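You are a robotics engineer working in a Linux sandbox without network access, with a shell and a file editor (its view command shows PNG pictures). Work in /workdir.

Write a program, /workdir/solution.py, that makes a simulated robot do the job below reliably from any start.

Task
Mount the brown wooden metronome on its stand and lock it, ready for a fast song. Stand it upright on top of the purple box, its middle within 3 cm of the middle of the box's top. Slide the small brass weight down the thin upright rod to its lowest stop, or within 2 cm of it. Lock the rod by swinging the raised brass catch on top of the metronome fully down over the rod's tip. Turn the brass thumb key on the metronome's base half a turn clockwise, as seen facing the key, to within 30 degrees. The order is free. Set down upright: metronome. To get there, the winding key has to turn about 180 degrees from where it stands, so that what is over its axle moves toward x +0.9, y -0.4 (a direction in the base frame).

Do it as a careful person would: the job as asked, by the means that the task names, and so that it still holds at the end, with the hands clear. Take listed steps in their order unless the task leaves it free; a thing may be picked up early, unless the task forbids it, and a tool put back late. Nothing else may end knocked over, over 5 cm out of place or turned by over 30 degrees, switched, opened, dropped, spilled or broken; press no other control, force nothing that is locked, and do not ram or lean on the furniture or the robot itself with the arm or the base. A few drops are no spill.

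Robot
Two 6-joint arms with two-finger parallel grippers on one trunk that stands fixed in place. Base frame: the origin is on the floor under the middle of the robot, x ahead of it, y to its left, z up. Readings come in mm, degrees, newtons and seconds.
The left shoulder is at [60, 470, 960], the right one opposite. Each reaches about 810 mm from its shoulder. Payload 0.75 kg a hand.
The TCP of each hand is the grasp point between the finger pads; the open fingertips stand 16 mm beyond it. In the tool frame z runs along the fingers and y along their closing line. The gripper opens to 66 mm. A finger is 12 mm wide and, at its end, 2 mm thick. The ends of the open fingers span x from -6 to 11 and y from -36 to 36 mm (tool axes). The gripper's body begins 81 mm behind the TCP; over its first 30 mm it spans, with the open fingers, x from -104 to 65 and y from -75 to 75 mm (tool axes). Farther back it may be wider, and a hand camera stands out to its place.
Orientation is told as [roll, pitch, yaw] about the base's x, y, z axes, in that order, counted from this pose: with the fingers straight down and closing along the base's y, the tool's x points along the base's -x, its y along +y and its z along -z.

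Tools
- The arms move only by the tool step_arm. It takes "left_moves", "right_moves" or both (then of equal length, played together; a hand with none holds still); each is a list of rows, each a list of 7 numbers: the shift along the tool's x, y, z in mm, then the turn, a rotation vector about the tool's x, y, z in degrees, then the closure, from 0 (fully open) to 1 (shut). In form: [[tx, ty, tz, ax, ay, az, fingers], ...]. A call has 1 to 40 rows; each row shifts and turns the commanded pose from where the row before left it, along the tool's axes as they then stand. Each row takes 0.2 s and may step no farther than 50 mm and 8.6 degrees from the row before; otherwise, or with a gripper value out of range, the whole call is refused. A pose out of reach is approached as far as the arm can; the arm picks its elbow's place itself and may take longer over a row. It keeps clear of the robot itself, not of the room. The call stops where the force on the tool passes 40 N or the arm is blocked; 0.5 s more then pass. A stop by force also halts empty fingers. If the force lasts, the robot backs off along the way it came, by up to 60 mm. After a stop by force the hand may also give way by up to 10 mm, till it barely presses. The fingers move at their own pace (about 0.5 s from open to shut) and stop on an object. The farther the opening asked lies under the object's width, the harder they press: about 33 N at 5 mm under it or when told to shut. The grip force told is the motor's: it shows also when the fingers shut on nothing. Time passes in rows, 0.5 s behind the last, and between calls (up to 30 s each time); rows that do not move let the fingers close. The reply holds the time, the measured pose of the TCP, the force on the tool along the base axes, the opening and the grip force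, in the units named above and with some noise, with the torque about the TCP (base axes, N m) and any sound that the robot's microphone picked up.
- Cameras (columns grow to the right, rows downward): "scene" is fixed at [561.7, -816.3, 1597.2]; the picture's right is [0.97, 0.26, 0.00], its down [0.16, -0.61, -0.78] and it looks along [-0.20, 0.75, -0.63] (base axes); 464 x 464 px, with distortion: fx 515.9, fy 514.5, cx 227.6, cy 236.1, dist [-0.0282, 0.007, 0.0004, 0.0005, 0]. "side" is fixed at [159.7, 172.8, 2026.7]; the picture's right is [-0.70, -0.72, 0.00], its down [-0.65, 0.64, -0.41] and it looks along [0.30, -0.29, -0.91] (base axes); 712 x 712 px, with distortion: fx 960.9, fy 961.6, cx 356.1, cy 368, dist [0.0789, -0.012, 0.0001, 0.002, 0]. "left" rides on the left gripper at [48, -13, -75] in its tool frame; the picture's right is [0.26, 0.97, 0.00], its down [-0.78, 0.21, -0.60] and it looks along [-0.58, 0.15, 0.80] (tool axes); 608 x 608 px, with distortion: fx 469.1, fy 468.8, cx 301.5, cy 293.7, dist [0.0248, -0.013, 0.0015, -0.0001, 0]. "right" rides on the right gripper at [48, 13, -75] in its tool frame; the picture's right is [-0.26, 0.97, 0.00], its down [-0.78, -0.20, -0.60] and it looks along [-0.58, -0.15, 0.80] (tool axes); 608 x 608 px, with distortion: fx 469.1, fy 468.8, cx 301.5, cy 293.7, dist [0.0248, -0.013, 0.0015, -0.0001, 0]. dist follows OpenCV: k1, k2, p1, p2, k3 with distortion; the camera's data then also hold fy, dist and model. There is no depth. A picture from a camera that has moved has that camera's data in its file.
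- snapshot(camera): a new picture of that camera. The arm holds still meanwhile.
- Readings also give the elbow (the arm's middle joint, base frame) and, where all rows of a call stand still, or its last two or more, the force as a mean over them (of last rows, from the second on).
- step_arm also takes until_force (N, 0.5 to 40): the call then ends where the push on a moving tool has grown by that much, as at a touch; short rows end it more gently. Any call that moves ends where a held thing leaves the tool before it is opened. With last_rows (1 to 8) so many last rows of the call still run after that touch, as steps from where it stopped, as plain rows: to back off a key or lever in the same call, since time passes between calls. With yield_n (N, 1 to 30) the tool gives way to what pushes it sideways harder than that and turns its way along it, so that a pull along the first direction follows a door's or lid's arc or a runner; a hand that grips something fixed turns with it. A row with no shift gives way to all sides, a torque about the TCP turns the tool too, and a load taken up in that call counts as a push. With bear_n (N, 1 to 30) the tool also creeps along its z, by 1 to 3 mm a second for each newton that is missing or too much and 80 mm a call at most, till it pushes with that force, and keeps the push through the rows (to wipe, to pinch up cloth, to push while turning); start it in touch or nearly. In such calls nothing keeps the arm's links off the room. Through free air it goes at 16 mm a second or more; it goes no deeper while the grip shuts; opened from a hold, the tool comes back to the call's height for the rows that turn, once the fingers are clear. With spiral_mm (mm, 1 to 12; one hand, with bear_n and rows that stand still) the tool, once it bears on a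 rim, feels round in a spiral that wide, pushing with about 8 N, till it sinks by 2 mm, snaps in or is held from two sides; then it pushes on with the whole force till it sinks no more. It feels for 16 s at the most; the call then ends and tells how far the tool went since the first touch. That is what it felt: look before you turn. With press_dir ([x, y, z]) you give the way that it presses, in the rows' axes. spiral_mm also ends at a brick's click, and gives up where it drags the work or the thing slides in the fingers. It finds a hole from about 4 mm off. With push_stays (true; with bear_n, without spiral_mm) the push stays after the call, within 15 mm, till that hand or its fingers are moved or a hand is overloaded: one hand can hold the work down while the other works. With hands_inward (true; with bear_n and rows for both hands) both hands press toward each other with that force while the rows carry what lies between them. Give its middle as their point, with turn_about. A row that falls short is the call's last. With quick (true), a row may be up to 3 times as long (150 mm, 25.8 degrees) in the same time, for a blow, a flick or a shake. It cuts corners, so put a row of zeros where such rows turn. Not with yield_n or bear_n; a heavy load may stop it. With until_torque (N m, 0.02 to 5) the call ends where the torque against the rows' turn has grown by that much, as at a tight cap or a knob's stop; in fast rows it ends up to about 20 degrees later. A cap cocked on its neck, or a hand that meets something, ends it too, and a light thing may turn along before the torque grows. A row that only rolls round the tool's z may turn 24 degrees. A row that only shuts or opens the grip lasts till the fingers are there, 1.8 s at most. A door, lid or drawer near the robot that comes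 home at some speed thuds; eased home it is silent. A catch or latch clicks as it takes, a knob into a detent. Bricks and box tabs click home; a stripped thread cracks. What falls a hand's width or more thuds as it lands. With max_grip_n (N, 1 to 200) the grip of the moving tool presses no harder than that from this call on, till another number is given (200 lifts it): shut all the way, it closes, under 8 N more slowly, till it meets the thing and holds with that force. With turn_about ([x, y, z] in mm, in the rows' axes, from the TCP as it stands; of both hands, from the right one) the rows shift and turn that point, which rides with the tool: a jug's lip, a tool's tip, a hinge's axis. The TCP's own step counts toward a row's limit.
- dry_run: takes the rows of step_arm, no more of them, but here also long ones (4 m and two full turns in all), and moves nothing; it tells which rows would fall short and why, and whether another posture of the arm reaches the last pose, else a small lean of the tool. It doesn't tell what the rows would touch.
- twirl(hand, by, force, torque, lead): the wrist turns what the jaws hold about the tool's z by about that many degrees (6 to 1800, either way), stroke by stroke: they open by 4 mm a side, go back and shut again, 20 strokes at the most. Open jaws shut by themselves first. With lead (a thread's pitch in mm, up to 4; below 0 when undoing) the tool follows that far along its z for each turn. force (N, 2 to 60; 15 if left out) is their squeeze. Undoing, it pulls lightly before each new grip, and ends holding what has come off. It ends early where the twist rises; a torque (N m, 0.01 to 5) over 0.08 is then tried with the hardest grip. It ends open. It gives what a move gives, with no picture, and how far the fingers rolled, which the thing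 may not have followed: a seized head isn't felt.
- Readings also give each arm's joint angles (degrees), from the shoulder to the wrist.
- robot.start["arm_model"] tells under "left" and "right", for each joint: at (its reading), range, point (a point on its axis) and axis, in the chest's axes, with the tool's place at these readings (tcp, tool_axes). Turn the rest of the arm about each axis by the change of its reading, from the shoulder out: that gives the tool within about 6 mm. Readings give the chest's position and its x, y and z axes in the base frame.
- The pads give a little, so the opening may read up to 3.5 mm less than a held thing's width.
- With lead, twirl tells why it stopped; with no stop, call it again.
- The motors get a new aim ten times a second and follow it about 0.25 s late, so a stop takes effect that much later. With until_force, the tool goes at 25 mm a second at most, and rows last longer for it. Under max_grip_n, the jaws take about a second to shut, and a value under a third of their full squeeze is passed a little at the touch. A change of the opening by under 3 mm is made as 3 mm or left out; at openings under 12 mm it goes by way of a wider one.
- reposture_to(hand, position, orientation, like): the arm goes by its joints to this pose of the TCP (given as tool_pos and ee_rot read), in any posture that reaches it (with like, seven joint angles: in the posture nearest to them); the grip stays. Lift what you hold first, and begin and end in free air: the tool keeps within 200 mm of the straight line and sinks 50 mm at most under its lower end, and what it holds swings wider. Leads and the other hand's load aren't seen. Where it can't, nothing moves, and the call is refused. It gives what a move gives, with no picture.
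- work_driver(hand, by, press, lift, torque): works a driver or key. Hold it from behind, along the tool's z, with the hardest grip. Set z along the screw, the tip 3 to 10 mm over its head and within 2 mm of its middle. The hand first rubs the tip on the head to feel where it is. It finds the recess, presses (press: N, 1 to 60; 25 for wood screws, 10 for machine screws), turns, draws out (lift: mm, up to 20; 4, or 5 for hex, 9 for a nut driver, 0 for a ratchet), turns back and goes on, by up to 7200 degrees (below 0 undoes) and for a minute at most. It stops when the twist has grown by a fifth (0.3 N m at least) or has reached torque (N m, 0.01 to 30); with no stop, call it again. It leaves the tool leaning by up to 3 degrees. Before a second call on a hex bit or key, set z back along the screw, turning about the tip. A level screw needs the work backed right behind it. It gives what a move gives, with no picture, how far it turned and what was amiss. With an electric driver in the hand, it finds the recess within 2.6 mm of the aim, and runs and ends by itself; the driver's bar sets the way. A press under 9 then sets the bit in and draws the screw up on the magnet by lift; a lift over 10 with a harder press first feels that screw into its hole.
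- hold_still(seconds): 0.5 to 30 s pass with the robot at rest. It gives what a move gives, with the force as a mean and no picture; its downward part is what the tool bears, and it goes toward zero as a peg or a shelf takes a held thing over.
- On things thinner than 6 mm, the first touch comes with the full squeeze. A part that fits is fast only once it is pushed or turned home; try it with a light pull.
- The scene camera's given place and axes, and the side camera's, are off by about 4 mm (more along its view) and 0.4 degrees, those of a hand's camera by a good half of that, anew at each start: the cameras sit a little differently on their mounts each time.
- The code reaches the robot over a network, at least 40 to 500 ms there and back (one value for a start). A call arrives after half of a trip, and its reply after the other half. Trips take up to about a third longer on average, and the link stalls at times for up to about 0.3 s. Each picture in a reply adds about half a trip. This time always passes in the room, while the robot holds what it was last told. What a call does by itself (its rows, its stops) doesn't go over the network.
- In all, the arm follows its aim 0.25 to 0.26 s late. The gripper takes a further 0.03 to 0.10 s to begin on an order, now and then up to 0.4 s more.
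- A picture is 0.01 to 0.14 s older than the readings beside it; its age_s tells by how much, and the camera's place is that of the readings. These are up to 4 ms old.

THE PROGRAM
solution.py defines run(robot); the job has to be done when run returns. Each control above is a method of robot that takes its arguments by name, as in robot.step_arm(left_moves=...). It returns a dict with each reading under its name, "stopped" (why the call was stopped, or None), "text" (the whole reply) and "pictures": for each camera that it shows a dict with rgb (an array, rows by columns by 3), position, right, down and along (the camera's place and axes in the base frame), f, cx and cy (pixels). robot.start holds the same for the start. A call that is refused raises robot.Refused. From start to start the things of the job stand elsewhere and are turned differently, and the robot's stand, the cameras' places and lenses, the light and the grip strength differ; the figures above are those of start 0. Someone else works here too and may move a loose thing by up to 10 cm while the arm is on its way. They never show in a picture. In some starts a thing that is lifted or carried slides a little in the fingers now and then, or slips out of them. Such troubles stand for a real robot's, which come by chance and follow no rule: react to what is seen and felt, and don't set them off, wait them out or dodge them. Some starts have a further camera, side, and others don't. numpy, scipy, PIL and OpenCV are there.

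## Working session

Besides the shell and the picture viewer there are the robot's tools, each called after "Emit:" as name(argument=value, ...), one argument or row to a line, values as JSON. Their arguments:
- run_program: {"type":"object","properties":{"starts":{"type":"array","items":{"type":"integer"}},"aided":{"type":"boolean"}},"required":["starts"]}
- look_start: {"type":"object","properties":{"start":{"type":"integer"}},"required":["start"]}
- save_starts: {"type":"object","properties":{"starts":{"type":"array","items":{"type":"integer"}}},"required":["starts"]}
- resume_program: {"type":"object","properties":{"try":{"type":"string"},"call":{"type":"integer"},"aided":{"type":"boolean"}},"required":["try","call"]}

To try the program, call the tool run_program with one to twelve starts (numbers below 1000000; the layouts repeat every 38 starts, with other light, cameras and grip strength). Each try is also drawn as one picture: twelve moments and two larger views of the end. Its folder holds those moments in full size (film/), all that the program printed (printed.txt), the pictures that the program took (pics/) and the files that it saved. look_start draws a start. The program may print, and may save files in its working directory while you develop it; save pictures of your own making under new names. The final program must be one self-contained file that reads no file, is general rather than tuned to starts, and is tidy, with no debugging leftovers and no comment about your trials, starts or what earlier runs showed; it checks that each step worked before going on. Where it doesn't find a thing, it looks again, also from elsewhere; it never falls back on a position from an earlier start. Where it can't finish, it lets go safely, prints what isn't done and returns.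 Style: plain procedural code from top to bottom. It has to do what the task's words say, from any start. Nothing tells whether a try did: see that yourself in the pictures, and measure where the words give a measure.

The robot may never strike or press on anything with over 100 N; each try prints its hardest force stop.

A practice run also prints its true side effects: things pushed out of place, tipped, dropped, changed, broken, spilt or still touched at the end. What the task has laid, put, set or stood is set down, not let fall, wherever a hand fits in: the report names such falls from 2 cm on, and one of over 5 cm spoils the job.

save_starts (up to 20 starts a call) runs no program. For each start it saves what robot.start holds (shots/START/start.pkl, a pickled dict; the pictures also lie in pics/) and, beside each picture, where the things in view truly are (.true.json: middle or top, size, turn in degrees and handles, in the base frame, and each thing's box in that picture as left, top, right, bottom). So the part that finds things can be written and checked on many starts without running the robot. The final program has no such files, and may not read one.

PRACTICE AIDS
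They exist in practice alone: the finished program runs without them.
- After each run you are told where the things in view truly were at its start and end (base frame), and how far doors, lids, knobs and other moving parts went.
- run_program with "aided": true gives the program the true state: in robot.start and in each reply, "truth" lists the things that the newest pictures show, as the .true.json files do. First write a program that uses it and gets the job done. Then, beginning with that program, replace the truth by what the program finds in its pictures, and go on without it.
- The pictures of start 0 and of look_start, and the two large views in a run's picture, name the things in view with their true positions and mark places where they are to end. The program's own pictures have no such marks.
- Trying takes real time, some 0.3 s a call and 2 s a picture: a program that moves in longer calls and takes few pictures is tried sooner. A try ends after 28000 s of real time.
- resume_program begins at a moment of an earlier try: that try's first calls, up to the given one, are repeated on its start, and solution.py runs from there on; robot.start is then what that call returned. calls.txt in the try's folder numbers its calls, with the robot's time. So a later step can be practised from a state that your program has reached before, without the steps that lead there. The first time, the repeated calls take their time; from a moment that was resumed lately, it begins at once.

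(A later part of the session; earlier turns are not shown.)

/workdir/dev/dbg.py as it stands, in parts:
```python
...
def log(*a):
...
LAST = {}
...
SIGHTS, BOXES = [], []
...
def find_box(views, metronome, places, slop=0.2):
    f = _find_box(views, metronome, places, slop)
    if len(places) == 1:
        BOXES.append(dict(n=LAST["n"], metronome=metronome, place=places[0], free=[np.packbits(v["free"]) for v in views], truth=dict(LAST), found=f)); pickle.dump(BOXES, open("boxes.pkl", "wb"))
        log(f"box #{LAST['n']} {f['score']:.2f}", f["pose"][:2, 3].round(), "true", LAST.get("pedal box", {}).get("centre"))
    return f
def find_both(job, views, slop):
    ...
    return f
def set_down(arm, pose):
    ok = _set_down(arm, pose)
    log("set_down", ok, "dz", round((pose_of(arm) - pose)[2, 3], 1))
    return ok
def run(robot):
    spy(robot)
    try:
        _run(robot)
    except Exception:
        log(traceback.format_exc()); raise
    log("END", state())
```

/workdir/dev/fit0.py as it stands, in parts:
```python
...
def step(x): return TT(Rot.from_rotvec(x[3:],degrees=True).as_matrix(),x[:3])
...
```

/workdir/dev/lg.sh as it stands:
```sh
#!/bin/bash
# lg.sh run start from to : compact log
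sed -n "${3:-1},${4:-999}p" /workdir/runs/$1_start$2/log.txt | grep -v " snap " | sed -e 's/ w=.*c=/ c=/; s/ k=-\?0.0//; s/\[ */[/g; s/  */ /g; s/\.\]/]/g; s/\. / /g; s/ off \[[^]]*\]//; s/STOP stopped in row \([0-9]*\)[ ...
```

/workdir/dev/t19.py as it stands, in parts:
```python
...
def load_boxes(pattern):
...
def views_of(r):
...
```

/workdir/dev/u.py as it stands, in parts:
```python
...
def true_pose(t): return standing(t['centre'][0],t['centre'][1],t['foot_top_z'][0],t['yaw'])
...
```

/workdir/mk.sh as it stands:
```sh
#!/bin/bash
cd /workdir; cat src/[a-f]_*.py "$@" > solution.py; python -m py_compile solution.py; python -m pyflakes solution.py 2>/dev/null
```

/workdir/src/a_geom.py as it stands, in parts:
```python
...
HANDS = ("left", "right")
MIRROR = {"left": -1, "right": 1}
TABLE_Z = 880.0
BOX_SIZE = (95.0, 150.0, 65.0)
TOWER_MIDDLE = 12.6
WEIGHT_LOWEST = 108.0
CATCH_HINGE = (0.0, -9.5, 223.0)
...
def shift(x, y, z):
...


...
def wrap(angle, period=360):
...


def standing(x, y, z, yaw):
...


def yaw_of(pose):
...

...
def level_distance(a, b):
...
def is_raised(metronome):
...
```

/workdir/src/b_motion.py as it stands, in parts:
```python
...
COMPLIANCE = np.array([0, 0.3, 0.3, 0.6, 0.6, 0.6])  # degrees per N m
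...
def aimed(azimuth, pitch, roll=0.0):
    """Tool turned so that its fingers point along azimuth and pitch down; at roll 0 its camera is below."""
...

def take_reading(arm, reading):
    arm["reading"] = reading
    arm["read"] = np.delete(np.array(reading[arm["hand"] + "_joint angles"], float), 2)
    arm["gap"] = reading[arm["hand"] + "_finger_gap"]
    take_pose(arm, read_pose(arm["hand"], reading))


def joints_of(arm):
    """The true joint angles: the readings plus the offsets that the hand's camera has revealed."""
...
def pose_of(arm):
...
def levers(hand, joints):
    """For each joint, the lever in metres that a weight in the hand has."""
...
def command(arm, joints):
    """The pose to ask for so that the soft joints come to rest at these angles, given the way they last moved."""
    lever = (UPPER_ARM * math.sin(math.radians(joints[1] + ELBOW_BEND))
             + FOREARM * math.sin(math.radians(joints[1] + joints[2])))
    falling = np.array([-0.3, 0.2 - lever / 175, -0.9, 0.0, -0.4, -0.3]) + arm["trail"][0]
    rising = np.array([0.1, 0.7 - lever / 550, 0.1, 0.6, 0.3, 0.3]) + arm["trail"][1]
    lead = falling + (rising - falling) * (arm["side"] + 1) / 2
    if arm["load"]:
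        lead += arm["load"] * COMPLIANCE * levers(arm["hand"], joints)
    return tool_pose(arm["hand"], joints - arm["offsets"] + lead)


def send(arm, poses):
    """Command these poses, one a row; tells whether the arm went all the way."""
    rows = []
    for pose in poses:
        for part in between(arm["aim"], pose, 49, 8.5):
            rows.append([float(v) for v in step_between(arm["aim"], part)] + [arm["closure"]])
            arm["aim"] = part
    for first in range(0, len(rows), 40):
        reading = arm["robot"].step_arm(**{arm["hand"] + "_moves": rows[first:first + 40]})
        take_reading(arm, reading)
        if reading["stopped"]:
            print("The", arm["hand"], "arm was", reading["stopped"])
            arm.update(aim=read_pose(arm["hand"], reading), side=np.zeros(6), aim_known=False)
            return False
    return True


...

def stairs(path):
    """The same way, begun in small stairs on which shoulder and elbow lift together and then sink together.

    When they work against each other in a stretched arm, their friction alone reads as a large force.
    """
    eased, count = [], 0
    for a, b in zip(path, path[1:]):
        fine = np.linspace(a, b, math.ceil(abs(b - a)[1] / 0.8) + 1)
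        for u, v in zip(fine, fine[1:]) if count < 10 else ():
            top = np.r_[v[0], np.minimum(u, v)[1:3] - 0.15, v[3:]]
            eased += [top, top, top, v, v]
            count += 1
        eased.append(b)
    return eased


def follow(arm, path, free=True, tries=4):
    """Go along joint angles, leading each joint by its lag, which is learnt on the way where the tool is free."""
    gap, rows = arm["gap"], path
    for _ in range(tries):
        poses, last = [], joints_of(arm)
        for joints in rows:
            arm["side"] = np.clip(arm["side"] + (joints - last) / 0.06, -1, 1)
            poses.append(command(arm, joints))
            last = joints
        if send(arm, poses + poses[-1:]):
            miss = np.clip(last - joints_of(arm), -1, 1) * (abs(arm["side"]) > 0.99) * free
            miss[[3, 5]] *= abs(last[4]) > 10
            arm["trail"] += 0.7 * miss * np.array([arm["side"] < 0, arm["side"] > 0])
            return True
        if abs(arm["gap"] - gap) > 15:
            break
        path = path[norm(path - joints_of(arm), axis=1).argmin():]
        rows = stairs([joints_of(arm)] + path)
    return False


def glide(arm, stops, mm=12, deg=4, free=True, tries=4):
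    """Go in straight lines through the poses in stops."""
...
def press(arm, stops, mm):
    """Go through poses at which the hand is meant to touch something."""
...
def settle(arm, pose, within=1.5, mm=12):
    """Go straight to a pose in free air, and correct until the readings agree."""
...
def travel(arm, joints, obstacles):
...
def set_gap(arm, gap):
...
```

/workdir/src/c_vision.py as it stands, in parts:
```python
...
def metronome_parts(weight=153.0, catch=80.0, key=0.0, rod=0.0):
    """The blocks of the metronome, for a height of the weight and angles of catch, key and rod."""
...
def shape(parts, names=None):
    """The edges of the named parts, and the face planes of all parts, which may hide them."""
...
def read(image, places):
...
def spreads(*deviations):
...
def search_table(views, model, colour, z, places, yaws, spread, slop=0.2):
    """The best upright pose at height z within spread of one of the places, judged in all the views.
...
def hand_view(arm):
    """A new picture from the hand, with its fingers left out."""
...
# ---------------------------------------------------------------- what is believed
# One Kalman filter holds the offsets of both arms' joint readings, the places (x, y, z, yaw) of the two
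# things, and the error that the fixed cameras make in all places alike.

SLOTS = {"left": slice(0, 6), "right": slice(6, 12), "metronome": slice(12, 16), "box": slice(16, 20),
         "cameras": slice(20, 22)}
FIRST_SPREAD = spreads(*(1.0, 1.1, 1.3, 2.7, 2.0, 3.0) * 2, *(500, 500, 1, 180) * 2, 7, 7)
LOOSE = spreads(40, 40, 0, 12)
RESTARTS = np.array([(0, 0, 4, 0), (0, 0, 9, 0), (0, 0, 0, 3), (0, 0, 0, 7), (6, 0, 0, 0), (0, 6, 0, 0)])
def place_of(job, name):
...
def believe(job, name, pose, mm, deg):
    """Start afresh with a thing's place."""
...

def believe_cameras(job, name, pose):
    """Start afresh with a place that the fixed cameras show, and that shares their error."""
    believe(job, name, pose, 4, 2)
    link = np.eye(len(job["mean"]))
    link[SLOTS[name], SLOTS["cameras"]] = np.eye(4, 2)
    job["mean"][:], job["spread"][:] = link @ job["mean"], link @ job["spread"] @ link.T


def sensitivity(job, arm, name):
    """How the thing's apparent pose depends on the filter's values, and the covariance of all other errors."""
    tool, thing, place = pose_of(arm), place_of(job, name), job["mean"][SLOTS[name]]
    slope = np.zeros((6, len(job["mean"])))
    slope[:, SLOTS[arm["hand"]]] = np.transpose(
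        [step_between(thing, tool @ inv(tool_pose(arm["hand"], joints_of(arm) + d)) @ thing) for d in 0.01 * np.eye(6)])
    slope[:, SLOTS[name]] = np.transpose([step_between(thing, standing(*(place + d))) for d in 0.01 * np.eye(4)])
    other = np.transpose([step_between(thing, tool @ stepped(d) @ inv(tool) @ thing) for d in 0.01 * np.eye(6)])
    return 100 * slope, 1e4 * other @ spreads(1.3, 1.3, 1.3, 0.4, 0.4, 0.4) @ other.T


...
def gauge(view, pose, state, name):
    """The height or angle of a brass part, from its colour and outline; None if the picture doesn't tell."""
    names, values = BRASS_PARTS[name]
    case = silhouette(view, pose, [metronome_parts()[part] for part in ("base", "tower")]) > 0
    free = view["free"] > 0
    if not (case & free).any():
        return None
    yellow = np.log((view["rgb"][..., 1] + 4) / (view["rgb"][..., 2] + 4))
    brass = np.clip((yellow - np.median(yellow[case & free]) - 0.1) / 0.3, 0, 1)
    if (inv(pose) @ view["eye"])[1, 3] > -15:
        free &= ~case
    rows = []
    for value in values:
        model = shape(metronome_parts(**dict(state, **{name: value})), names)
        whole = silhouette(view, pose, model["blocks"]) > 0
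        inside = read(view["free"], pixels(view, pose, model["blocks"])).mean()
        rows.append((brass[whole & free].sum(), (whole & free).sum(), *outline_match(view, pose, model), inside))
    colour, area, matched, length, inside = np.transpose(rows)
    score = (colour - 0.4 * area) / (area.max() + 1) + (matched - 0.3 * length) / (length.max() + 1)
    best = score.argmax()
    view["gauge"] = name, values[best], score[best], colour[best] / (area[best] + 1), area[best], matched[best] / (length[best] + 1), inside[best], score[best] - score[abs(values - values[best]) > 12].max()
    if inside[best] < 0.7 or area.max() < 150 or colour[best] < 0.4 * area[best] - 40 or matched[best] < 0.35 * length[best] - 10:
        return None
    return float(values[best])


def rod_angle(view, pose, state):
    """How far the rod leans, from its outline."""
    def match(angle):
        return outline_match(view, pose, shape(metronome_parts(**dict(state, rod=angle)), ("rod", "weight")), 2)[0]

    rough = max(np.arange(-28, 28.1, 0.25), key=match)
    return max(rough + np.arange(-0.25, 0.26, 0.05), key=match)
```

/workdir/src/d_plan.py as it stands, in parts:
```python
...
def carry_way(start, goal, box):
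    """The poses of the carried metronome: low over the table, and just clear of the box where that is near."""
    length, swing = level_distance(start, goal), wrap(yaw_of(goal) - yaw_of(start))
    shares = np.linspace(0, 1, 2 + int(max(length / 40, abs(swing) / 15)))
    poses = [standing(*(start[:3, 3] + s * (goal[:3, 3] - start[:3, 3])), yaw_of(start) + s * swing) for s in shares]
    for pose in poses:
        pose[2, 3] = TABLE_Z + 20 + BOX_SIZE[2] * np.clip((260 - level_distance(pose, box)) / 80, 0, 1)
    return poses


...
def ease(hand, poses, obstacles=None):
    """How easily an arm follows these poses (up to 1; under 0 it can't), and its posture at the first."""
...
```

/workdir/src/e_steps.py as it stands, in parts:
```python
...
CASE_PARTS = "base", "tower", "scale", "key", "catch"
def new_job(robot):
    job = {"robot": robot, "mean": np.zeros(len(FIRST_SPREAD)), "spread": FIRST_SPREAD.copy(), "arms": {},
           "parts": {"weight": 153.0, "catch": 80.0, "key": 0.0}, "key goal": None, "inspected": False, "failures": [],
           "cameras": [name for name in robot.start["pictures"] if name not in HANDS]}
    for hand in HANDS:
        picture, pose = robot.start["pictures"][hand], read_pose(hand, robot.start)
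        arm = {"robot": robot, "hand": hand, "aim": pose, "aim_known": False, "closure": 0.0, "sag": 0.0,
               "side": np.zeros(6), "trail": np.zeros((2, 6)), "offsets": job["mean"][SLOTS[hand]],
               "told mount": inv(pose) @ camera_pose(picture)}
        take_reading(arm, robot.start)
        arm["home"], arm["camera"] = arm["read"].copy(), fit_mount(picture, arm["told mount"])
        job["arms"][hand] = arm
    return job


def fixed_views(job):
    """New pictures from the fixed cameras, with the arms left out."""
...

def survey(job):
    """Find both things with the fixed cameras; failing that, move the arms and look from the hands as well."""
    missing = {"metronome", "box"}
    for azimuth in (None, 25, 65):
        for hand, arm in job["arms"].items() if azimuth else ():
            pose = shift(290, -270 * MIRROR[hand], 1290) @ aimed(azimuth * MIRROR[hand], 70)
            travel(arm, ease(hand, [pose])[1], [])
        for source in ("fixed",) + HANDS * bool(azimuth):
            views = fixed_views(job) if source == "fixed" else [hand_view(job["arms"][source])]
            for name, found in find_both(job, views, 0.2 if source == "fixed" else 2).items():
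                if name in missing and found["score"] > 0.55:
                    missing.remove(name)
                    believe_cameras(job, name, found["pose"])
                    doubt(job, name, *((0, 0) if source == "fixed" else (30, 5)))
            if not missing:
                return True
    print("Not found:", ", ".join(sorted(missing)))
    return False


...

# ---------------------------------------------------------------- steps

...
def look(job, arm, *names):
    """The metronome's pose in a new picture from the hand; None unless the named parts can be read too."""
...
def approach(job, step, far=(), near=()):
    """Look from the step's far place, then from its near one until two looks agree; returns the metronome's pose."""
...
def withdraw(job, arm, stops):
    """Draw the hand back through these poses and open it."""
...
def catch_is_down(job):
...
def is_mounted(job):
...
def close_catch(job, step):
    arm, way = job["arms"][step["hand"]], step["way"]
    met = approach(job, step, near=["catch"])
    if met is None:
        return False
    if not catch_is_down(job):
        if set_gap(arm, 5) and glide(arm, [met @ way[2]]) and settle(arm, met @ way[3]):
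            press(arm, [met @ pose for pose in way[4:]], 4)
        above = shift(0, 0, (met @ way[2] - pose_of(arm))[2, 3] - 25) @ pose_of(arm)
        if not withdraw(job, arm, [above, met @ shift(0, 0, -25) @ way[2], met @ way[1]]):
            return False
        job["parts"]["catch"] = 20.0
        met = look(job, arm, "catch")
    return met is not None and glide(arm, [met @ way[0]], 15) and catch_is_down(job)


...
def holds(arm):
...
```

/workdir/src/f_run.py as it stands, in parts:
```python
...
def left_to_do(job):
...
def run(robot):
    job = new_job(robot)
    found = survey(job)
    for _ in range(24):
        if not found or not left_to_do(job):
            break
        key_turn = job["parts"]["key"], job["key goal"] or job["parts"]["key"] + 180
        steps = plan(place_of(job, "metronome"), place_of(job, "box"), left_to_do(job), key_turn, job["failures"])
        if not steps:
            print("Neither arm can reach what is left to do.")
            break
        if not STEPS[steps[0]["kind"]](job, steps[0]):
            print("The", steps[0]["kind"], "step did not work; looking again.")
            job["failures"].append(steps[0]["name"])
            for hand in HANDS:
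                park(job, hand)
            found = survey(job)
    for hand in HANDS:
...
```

View /workdir/pics/t.png

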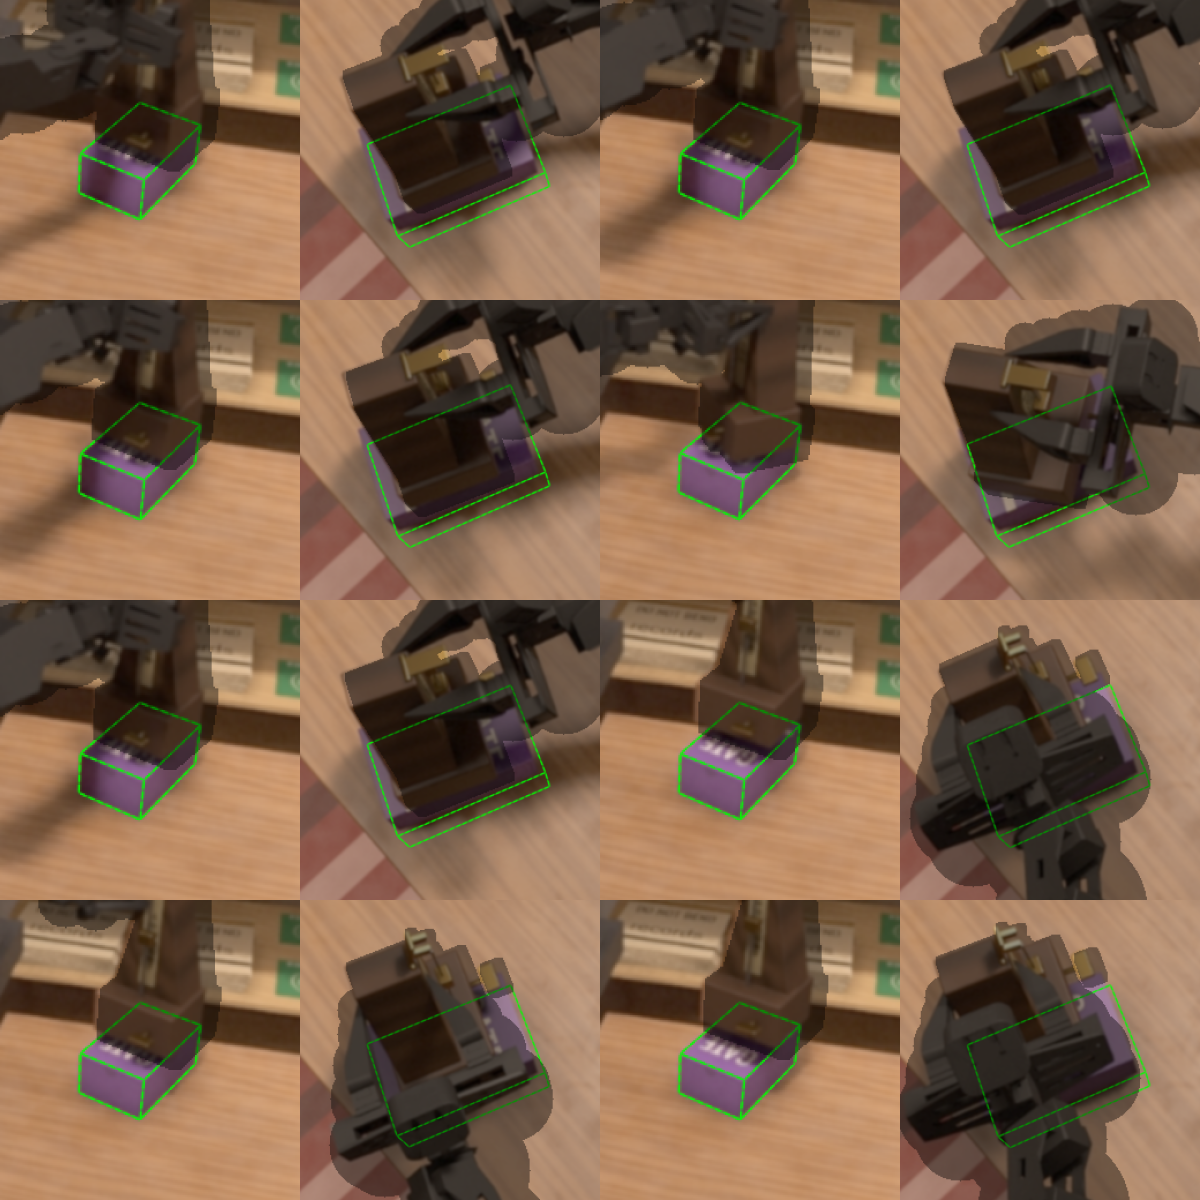

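```bash
cd /workdir/dev && cat > t20.py <<'EOF'
src=open('t19.py').read().split("if __name__")[0]; exec(src)
R=load_boxes(sys.argv[1]); last=None; k=0
for r in R:
    if r['run']!=last: k=0; print(); print(r['run'],end=': '); last=r['run']
    k+=1
    if k>7 and k%4: continue
    t=true_pose(r['truth']['pedal box']); out=[]; t0=time.time()
    for v in views_of(r):
        f=find_box([v],r['metronome'],[r['place']]); e=(f['pose']-t)[:2,3]
        out.append(f"{f['score']:.2f}({e[0]:.0f},{e[1]:.0f},{wrap(yaw_of(f['pose'])-yaw_of(t),180):.0f})")
    print('H' if r['metronome'][2,3]>950 else 'M' if r['metronome'][2,3]>900 else '',*out,end=' | ')
print(time.time()-t0)
EOF
python t20.py '008*'
```

```text
008_start0:  0.87(-14,3,1) 0.91(5,0,0) | H 0.80(-14,2,2) 0.28(31,13,79) |  0.85(-14,3,1) 0.92(5,0,0) |  0.84(-13,3,1) 0.92(5,0,0) | H 0.79(-13,2,2) 0.29(-3,-2,-6) |  0.85(-14,3,1) 0.92(5,0,0) |  0.85(-14,3,1) 0.92(5,0,0) |  0.85(-14,3,1) 0.92(5,0,0) |  0.85(-14,3,1) 0.92(5,0,0) | H 0.78(-13,2,1) 0.51(41,15,-89) |  0.31(3,-40,83) 0.93(5,-0,0) | H 0.75(-13,2,1) 0.15(18,-3,-6) |  0.53(3,-43,83) 0.92(5,-0,0) |  0.48(-17,-123,37) 0.94(5,-0,1) | H 0.80(-13,2,1) 0.33(16,-4,1) |  0.56(2,-32,-85) 0.55(21,-36,-90) | H 0.80(-13,2,1) 0.36(-0,2,6) | 
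008_start1:  0.92(-4,2,-0) 0.96(-3,2,-0) | H 0.84(-4,2,-0) 0.29(-12,-8,10) | M 0.18(3,-2,-65) 0.86(-3,3,-0) | 
008_start12:  0.93(-0,-4,0) 0.93(2,-1,-0) |  0.93(-0,-4,0) 0.93(2,-1,-0) |  0.93(-0,-4,-0) 0.93(2,-1,-0) |  0.93(-0,-4,-0) 0.93(2,-1,-0) |  0.93(-0,-4,0) 0.93(2,-1,-0) |  0.93(-0,-4,-0) 0.93(2,-1,-0) |  0.93(-0,-4,0) 0.93(2,-1,-0) |  0.93(-0,-4,0) 0.93(2,-1,-0) |  0.93(-0,-4,0) 0.93(2,-1,-0) |  0.93(-0,-4,-0) 0.93(2,-1,-0) |  0.93(-0,-3,0) 0.93(2,-1,-0) | 
008_start27:  0.49(30,-30,90) 0.67(-3,2,-0) | H 0.61(3,-4,0) 0.89(-2,2,-0) | M 0.63(3,-4,-0) 0.93(-2,2,-0) | 
008_start3:  0.88(-1,-16,-0) 0.69(-3,4,-1) | H 0.75(-1,-17,-1) 0.90(-3,3,-1) |  0.87(-0,-16,-0) 0.68(-3,4,-1) |  0.87(-1,-16,-0) 0.68(-3,4,-1) | H 0.84(-0,-17,-0) 0.89(-4,3,-1) |  0.89(-0,-16,0) 0.69(-3,4,-1) |  0.84(-1,-16,-1) 0.69(-3,4,-1) | H 0.76(-0,-18,-0) 0.88(-4,3,-1) |  0.89(-0,-16,0) 0.68(-3,4,-1) | H 0.77(-1,-18,1) 0.79(-4,3,-1) |  0.89(-0,-16,0) 0.69(-3,4,-1) |  0.89(-0,-16,-0) 0.71(-3,4,-1) | H 0.89(0,-17,0) 0.88(-3,3,-1) |  0.89(-1,-16,0) 0.69(-3,4,-1) | M 0.79(-0,-17,0) 0.53(-4,5,-2) | 
008_start33:  0.92(-4,13,0) 0.76(-1,-1,-0) |  0.89(-3,13,1) 0.86(-1,-1,-0) |  0.66(-4,12,1) 0.86(-1,-1,-0) | H 0.76(-2,11,0) 0.27(7,1,-1) | M 0.00(188,-115,2) 0.35(-1,-1,-0) | 
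008_start7:  0.94(-7,-5,-0) 0.97(2,-5,0) |  0.94(-7,-6,-0) 0.97(2,-5,0) |  0.94(-7,-6,-0) 0.97(2,-5,0) | H 0.64(-6,-6,-0) 0.95(2,-5,0) | M 0.67(-8,-5,-1) 0.94(2,-5,0) | 
008_start8:  0.80(-4,7,1) 0.88(-7,-5,0) |  0.81(-4,7,1) 0.91(-7,-4,1) |  0.82(-4,7,1) 0.91(-7,-4,0) | H 0.59(-4,7,1) 0.03(-15,3,73) | 0.43387389183044434
```

```bash
cd /workdir && cp -r src src_v2 && python - <<'EOF'
import re
p='src/c_vision.py'; s=open(p).read()
s=s.replace('''# One Kalman filter holds the offsets of both arms' joint readings, the places (x, y, z, yaw) of the two
# things, and the error that the fixed cameras make in all places alike.

SLOTS = {"left": slice(0, 6), "right": slice(6, 12), "metronome": slice(12, 16), "box": slice(16, 20),
         "cameras": slice(20, 22)}
FIRST_SPREAD = spreads(*(1.0, 1.1, 1.3, 2.7, 2.0, 3.0) * 2, *(500, 500, 1, 180) * 2, 7, 7)
''','''# One Kalman filter holds the offsets of both arms' joint readings, the places (x, y, z, yaw) of the two
# things, and the error (x, y) that each fixed camera makes in all places alike.

SLOTS = {"left": slice(0, 6), "right": slice(6, 12), "metronome": slice(12, 16), "box": slice(16, 20),
         "scene": slice(20, 22), "side": slice(22, 24)}
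FIRST_SPREAD = spreads(*(1.0, 1.1, 1.3, 2.7, 2.0, 3.0) * 2, *(500, 500, 1, 180) * 2, 9, 9, 5, 5)
''')
a=s.index('def believe_cameras'); b=s.index('def sensitivity')
s=s[:a]+'''def confirm(job, camera, name, found):
    """Learn from a fixed camera's fit of a thing, if it agrees with what is believed; tells whether it does."""
    slope = np.zeros((3, len(job["mean"])))
    slope[:, SLOTS[name]], slope[:, SLOTS[camera]] = np.eye(4)[[0, 1, 3]], np.eye(3, 2)
    miss = np.r_[found["pose"][:2, 3], yaw_of(found["pose"])] - slope @ job["mean"]
    miss[2] = wrap(miss[2], 180 if name == "box" else 360)
    firmness = inv(slope @ job["spread"] @ slope.T + spreads(3.5, 3.5, 3))
    if found["score"] < 0.5 or miss @ firmness @ miss > 20:
        return False
    gain = job["spread"] @ slope.T @ firmness
    job["mean"] += gain @ miss
    job["spread"] -= gain @ slope @ job["spread"]
    return True


'''+s[b:]
open(p,'w').write(s)

p='src/b_motion.py'; s=open(p).read()
a=s.index('def stairs'); b=s.index('def follow')
s=s[:a]+s[b:]
s=s.replace('''    gap, rows = arm["gap"], path
    for _ in range(tries):
        poses, last = [], joints_of(arm)
        for joints in rows:''','''    gap = arm["gap"]
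    for _ in range(tries):
        poses, last = [], joints_of(arm)
        for joints in path:''')
s=s.replace('''        rows = stairs([joints_of(arm)] + path)
''','')
s=s.replace('''        lead += arm["load"] * COMPLIANCE * levers(arm["hand"], joints)
''','''        sag = arm["load"] * COMPLIANCE * levers(arm["hand"], joints)
        lead += sag * (0.7 + 0.5 * np.sign(sag) * arm["side"])
''')
s=s.replace('''            print("The", arm["hand"], "arm was", reading["stopped"])
''','')
open(p,'w').write(s)
EOF
cat > /tmp/edit.py <<'EOF'
p='/workdir/src/e_steps.py'; s=open(p).read()
s=s.replace('"sag": 0.0','"load": 0.0')
s=s.replace('''           "cameras": [name for name in robot.start["pictures"] if name not in HANDS]}''','''           "cameras": [name for name in ("scene", "side") if name in robot.start["pictures"]]}''')
a=s.index('def survey'); b=s.index('# ---------------------------------------------------------------- steps')
s=s[:a]+'''def compare(job, views, metronome, standing_free=True):
    """Check the believed places in each fixed camera's picture; tells whether the box has stayed where it was."""
    model, box = shape(metronome_parts(**job["parts"]), CASE_PARTS), place_of(job, "box")
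    fits = [find_box([view], metronome, [box[:2, 3]]) for view in views]
    best = max(fits, key=lambda fit: fit["score"])
    agreed = [fit["score"] for camera, fit in zip(job["cameras"], fits) if confirm(job, camera, "box", fit)]
    moved = best["score"] > max([0.45] + agreed) + 0.17
    if moved:
        believe(job, "box", best["pose"], 15, 5)
    for camera, view, fit in zip(job["cameras"], views, fits):
        if moved:
            confirm(job, camera, "box", fit)
        if standing_free:
            confirm(job, camera, "metronome", search_table([view], model, wooden, metronome[2, 3], [metronome[:2, 3]],
                                                           yaw_of(metronome) + np.array([-5, 0, 5]), 35))
    return not moved


def survey(job):
    """Find both things with the fixed cameras; failing that, move the arms and look from the hands as well."""
    missing = {"metronome", "box"}
    for azimuth in (None, 25, 65):
        for hand, arm in job["arms"].items() if azimuth else ():
            pose = shift(290, -270 * MIRROR[hand], 1290) @ aimed(azimuth * MIRROR[hand], 70)
            travel(arm, ease(hand, [pose])[1], [])
        fixed = fixed_views(job)
        for hand in (None,) + HANDS * bool(azimuth):
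            views = [hand_view(job["arms"][hand])] if hand else fixed
            for name, found in find_both(job, views, 2 if hand else 0.2).items():
                if name in missing and found["score"] > 0.55:
                    missing.remove(name)
                    believe(job, name, found["pose"], 30, 6)
            if not missing:
                compare(job, fixed, place_of(job, "metronome"))
                return True
    print("Not found:", ", ".join(sorted(missing)))
    return False


'''+s[b:]
a=s.index('def set_down'); b=s.index('STEPS =')
s=s[:a]+'''def set_down(arm, pose):
    """Lower the held metronome to the tool pose at which it should stand, and tell whether something bears it."""
    for depth in (8, 16, 24):
        before = pose_of(arm)
        press(arm, [shift(0, 0, -depth) @ pose], 5)
        height = (pose_of(arm) - pose)[2, 3]
        if not holds(arm) or height < -10:
            return False
        if depth > 8 and (before - pose_of(arm))[2, 3] < 2.5:
            break
    arm["load"] = 0.0
    return height < 25 and press(arm, [shift(0, 0, -2) @ pose_of(arm)], 6)


def convey(job, arm, start, goal):
    """Carry the gripped metronome to its goal, following the box if that is moved; returns where it stands."""
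    held = inv(start) @ pose_of(arm)
    for target in (goal, goal, start, start):
        if is_raised(target):
            target = standing(*place_of(job, "box")[:2, 3], target[2, 3], yaw_of(target))
        arm["load"] = METRONOME_WEIGHT
        way = [pose @ held for pose in carry_way(pose_of(arm) @ inv(held), target, place_of(job, "box"))]
        arrived = rise(arm, way[0]) and glide(arm, way[1:], 16, 5)
        if arrived and is_raised(target):
            arrived = compare(job, fixed_views(job), pose_of(arm) @ inv(held), False)
        if arrived and set_down(arm, target @ held):
            return target
        if not holds(arm):
            return None
    return None


def rise(arm, pose):
    """Lift the held metronome until it is about as high as asked."""
    for extra in (0, 8, 16):
        if (pose - pose_of(arm))[2, 3] > 6 and not glide(arm, [shift(0, 0, extra) @ pose], 8, free=False):
            return False
    return (pose - pose_of(arm))[2, 3] < 10


def carry(job, step):
    arm, way = job["arms"][step["hand"]], step["way"]
    met = approach(job, step)
    if met is None:
        return False
    if not compare(job, fixed_views(job), met):
        return glide(arm, [met @ way[0]], 15)
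    job["inspected"], place = False, met
    if settle(arm, met @ way[2]) and press(arm, [met @ way[3]], 8) and set_gap(arm, 0) and 40 < arm["gap"] < 60:
        trail = arm["trail"].copy()
        place = convey(job, arm, met, step["goal"])
        arm["trail"], arm["load"] = trail, 0.0
    if place is None:
        print("The metronome slipped from the hand." if not holds(arm) else "STUCK")
        if holds(arm):
            raise SystemExit
        place = pose_of(arm) @ inv(way[3])
        set_gap(arm, 66)
        withdraw(job, arm, [place @ pose for pose in way[2::-1]])
        return False
    believe(job, "metronome", place, 5, 3)
    if not set_gap(arm, 66) or not withdraw(job, arm, [place @ pose for pose in way[2::-1]]):
        return False
    met = look(job, arm)
    if met is None:
        return False
    compare(job, fixed_views(job), met)
    return is_mounted(job) if is_raised(step["goal"]) else level_distance(met, step["goal"]) < 40


'''+s[b:]
open(p,'w').write(s)
p='/workdir/src/a_geom.py'; s=open(p).read()
s=s.replace('TOWER_MIDDLE = 12.6\n','METRONOME_WEIGHT = 5.0  # N\nTOWER_MIDDLE = 12.6\n')
open(p,'w').write(s)
p='/workdir/src/d_plan.py'; s=open(p).read()
s=s.replace("pose[2, 3] = TABLE_Z + 20 + BOX_SIZE[2] * np.clip((260 - level_distance(pose, box)) / 80, 0, 1)","pose[2, 3] = TABLE_Z + 20 + (BOX_SIZE[2] + 5) * np.clip((260 - level_distance(pose, box)) / 80, 0, 1)")
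open(p,'w').write(s)
p='/workdir/src/f_run.py'; s=open(p).read()
s=s.replace('''        if not found or not left_to_do(job):''','''        if not found or not left_to_do(job) or len(job["failures"]) > 3:''')
open(p,'w').write(s)

p='/workdir/dev/dbg.py'; s=open(p).read()
s=s.replace('''    if len(places) == 1:
        BOXES.append(dict(n=LAST["n"], metronome=metronome, place=places[0], free=[np.packbits(v["free"]) for v in views], truth=dict(LAST), found=f)); pickle.dump(BOXES, open("boxes.pkl", "wb"))
        log(f"box #{LAST['n']} {f['score']:.2f}", f["pose"][:2, 3].round(), "true", LAST.get("pedal box", {}).get("centre"))
    return f''','''    return f
_compare, _confirm, _send = compare, confirm, send
NOTES, MOVES = [], []
def confirm(job, camera, name, found):
    ok = _confirm(job, camera, name, found)
    NOTES.append(f"{camera[:2]}{name[0].upper()}{found['score']:.2f}{'' if ok else '!'}")
    return ok
def compare(job, views, metronome, standing_free=True):
    BOXES.append(dict(n=LAST["n"], metronome=metronome, place=place_of(job, "box")[:2, 3], free=[np.packbits(v["free"]) for v in views], truth=dict(LAST))); pickle.dump(BOXES, open("boxes.pkl", "wb"))
    ok = _compare(job, views, metronome, standing_free)
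    err = [(job["mean"][SLOTS[n]][:2] - LAST[k]["centre"][:2]).round() for n, k in (("box", "pedal box"), ("metronome", "metronome")) if k in LAST]
    log(f"compare #{LAST['n']}", "" if ok else "MOVED", *NOTES, "err", *err, "cams", job["mean"][20:].round()); NOTES.clear()
    return ok
def send(arm, poses):
    before = arm["read"].copy()
    ok = _send(arm, poses)
    r, h = arm["reading"], arm["hand"]
    MOVES.append(dict(n=LAST["n"], hand=h, ok=ok, known=arm["aim_known"], aim=arm["aim"].copy(), read=arm["read"].copy(), before=before, side=arm["side"].copy(), load=arm["load"], gap=arm["gap"], trail=arm["trail"].copy(),
                      force=r[h + "_ft_force"], torque=r[h + "_torque"], stopped=r["stopped"], poses=np.array(poses), offsets=arm["offsets"].copy(), who=[f.name for f in traceback.extract_stack()[-6:-1]], truth=LAST.get("metronome")))
    pickle.dump(MOVES, open("moves.pkl", "wb"))
    return ok''')
open(p,'w').write(s)
EOF
python /tmp/edit.py; ./mk.sh dev/dbg.py; for s in 1 3 33; do dev/lg.sh 008 $s 1 26 | grep -E "gauge|sight|click|PLAN" | cut -c1-140; done
```

```text
PLAN catch:r40@-180(0.8) | M [473 -122 993] y128 t0 B [532 164] c=80.0 p=0.0
sight #5 0.84/1336 change [-4.3 -1.6 4.4 -0.8 -2.3 -1.2] at [469 -121 880 127]
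sight #7 0.93/964 moved change [0 0.9 0.8 0 -0.1 2.5] at [469 -121 880 130]
gauge catch 80.0 true 80.0 [80 0.77 0.71 2948 0.76 1 0.16]
 #11 r 24r f=[10 7 17] gap=4.8 z=1127 q=[40 8 82 0 37 3] | M [473 -122 993] y128 t0 B [532 164] c=-0.0 p=0.0 heard: click
sight #14 0.85/763 change [-0.7 -0.3 1 -0.1 0.1 0.1] at [469 -121 880 129]
gauge catch None true 0.0 [0 0.05 0.24 586 0.53 1 0.18]
PLAN catch:r40@-135(0.8) | M [473 -122 993] y128 t0 B [532 164] c=-0.0 p=0.0
PLAN catch:r40@-180(0.8) | M [491 -171 993] y120 t0 B [452 -13] c=80.0 p=0.0
sight #5 0.85/1105 change [12.4 -4.1 3.2 -0.6 -2.4 -2.3] at [492 -180 880 120]
sight #7 0.87/928 change [-1.4 0.1 -2.1 0.5 0.3 -0.9] at [491 -179 880 120]
gauge catch 76.0 true 80.0 [76 0.84 0.7 2794 0.87 1 0.12]
 #11 r 24r f=[9 7 16] gap=4.1 z=1122 q=[36 6 86 -5 37 10] | M [491 -171 993] y120 t0 B [452 -13] c=-0.0 p=0.0 heard: click
sight #14 0.83/757 change [-0.6 1.5 -0.4 0.1 0.2 -0.9] at [490 -180 880 119]
gauge catch None true 0.0 [4 0.09 0.14 710 0.71 1 0.14]
PLAN catch:r40@135(0.8) | M [491 -171 993] y120 t0 B [452 -13] c=-0.0 p=0.0
PLAN catch:r40@-135(0.8) | M [353 -22 993] y96 t0 B [502 -12] c=80.0
sight #5 0.86/1234 change [-8.4 -10.7 -13.7 -0.4 2.6 -0.7] at [357 -22 880 96]
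sight #7 0.82/931 change [1.9 1.3 0.4 0.1 -0.1 -0.1] at [357 -20 880 96]
gauge catch 80.0 true 80.0 [80 0.78 0.7 3152 0.78 1 0.58]
 #11 r 24r f=[6 12 17] gap=5.8 z=1114 q=[56 7 84 -7 39 8] | M [353 -22 993] y96 t0 B [502 -12] c=-0.0 p=0.0 heard: click
sight #14 0.76/820 change [1.1 -0.3 0.5 -0.2 -0 -0.7] at [357 -19 880 95]
gauge catch None true 0.0 [0 0.2 0.31 1134 0.64 1 0.25]
PLAN catch:l40@135(0.8) | M [353 -22 993] y96 t0 B [502 -12] c=-0.0 p=0.0
```

```bash
cd /workdir && cat > /tmp/edit.py <<'EOF'
p='/workdir/src/e_steps.py'; s=open(p).read()
s=s.replace('"load": 0.0,\n','"load": 0.0, "clicks": 0,\n')
s=s.replace('''    if not catch_is_down(job):
        if set_gap(arm, 5) and''','''    if not catch_is_down(job):
        clicks = arm["clicks"]
        if set_gap(arm, 5) and''')
s=s.replace('''        job["parts"]["catch"] = 20.0
        met = look(job, arm, "catch")
''','''        job["parts"]["catch"] = 0.0 if arm["clicks"] > clicks else 27.0
        met = look(job, arm) if catch_is_down(job) else look(job, arm, "catch")
''')
open(p,'w').write(s)
p='/workdir/src/b_motion.py'; s=open(p).read()
s=s.replace('''        take_reading(arm, reading)
        if reading["stopped"]:''','''        take_reading(arm, reading)
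        arm["clicks"] += "click" in reading["text"]
        if reading["stopped"]:''')
open(p,'w').write(s)
EOF
python /tmp/edit.py; ./mk.sh dev/dbg.py; grep -h "heard" runs/008*/log.txt | sed 's/.*heard/heard/' | sort | uniq -c
```

```text
     10 heard: click
      2 heard: thud
```

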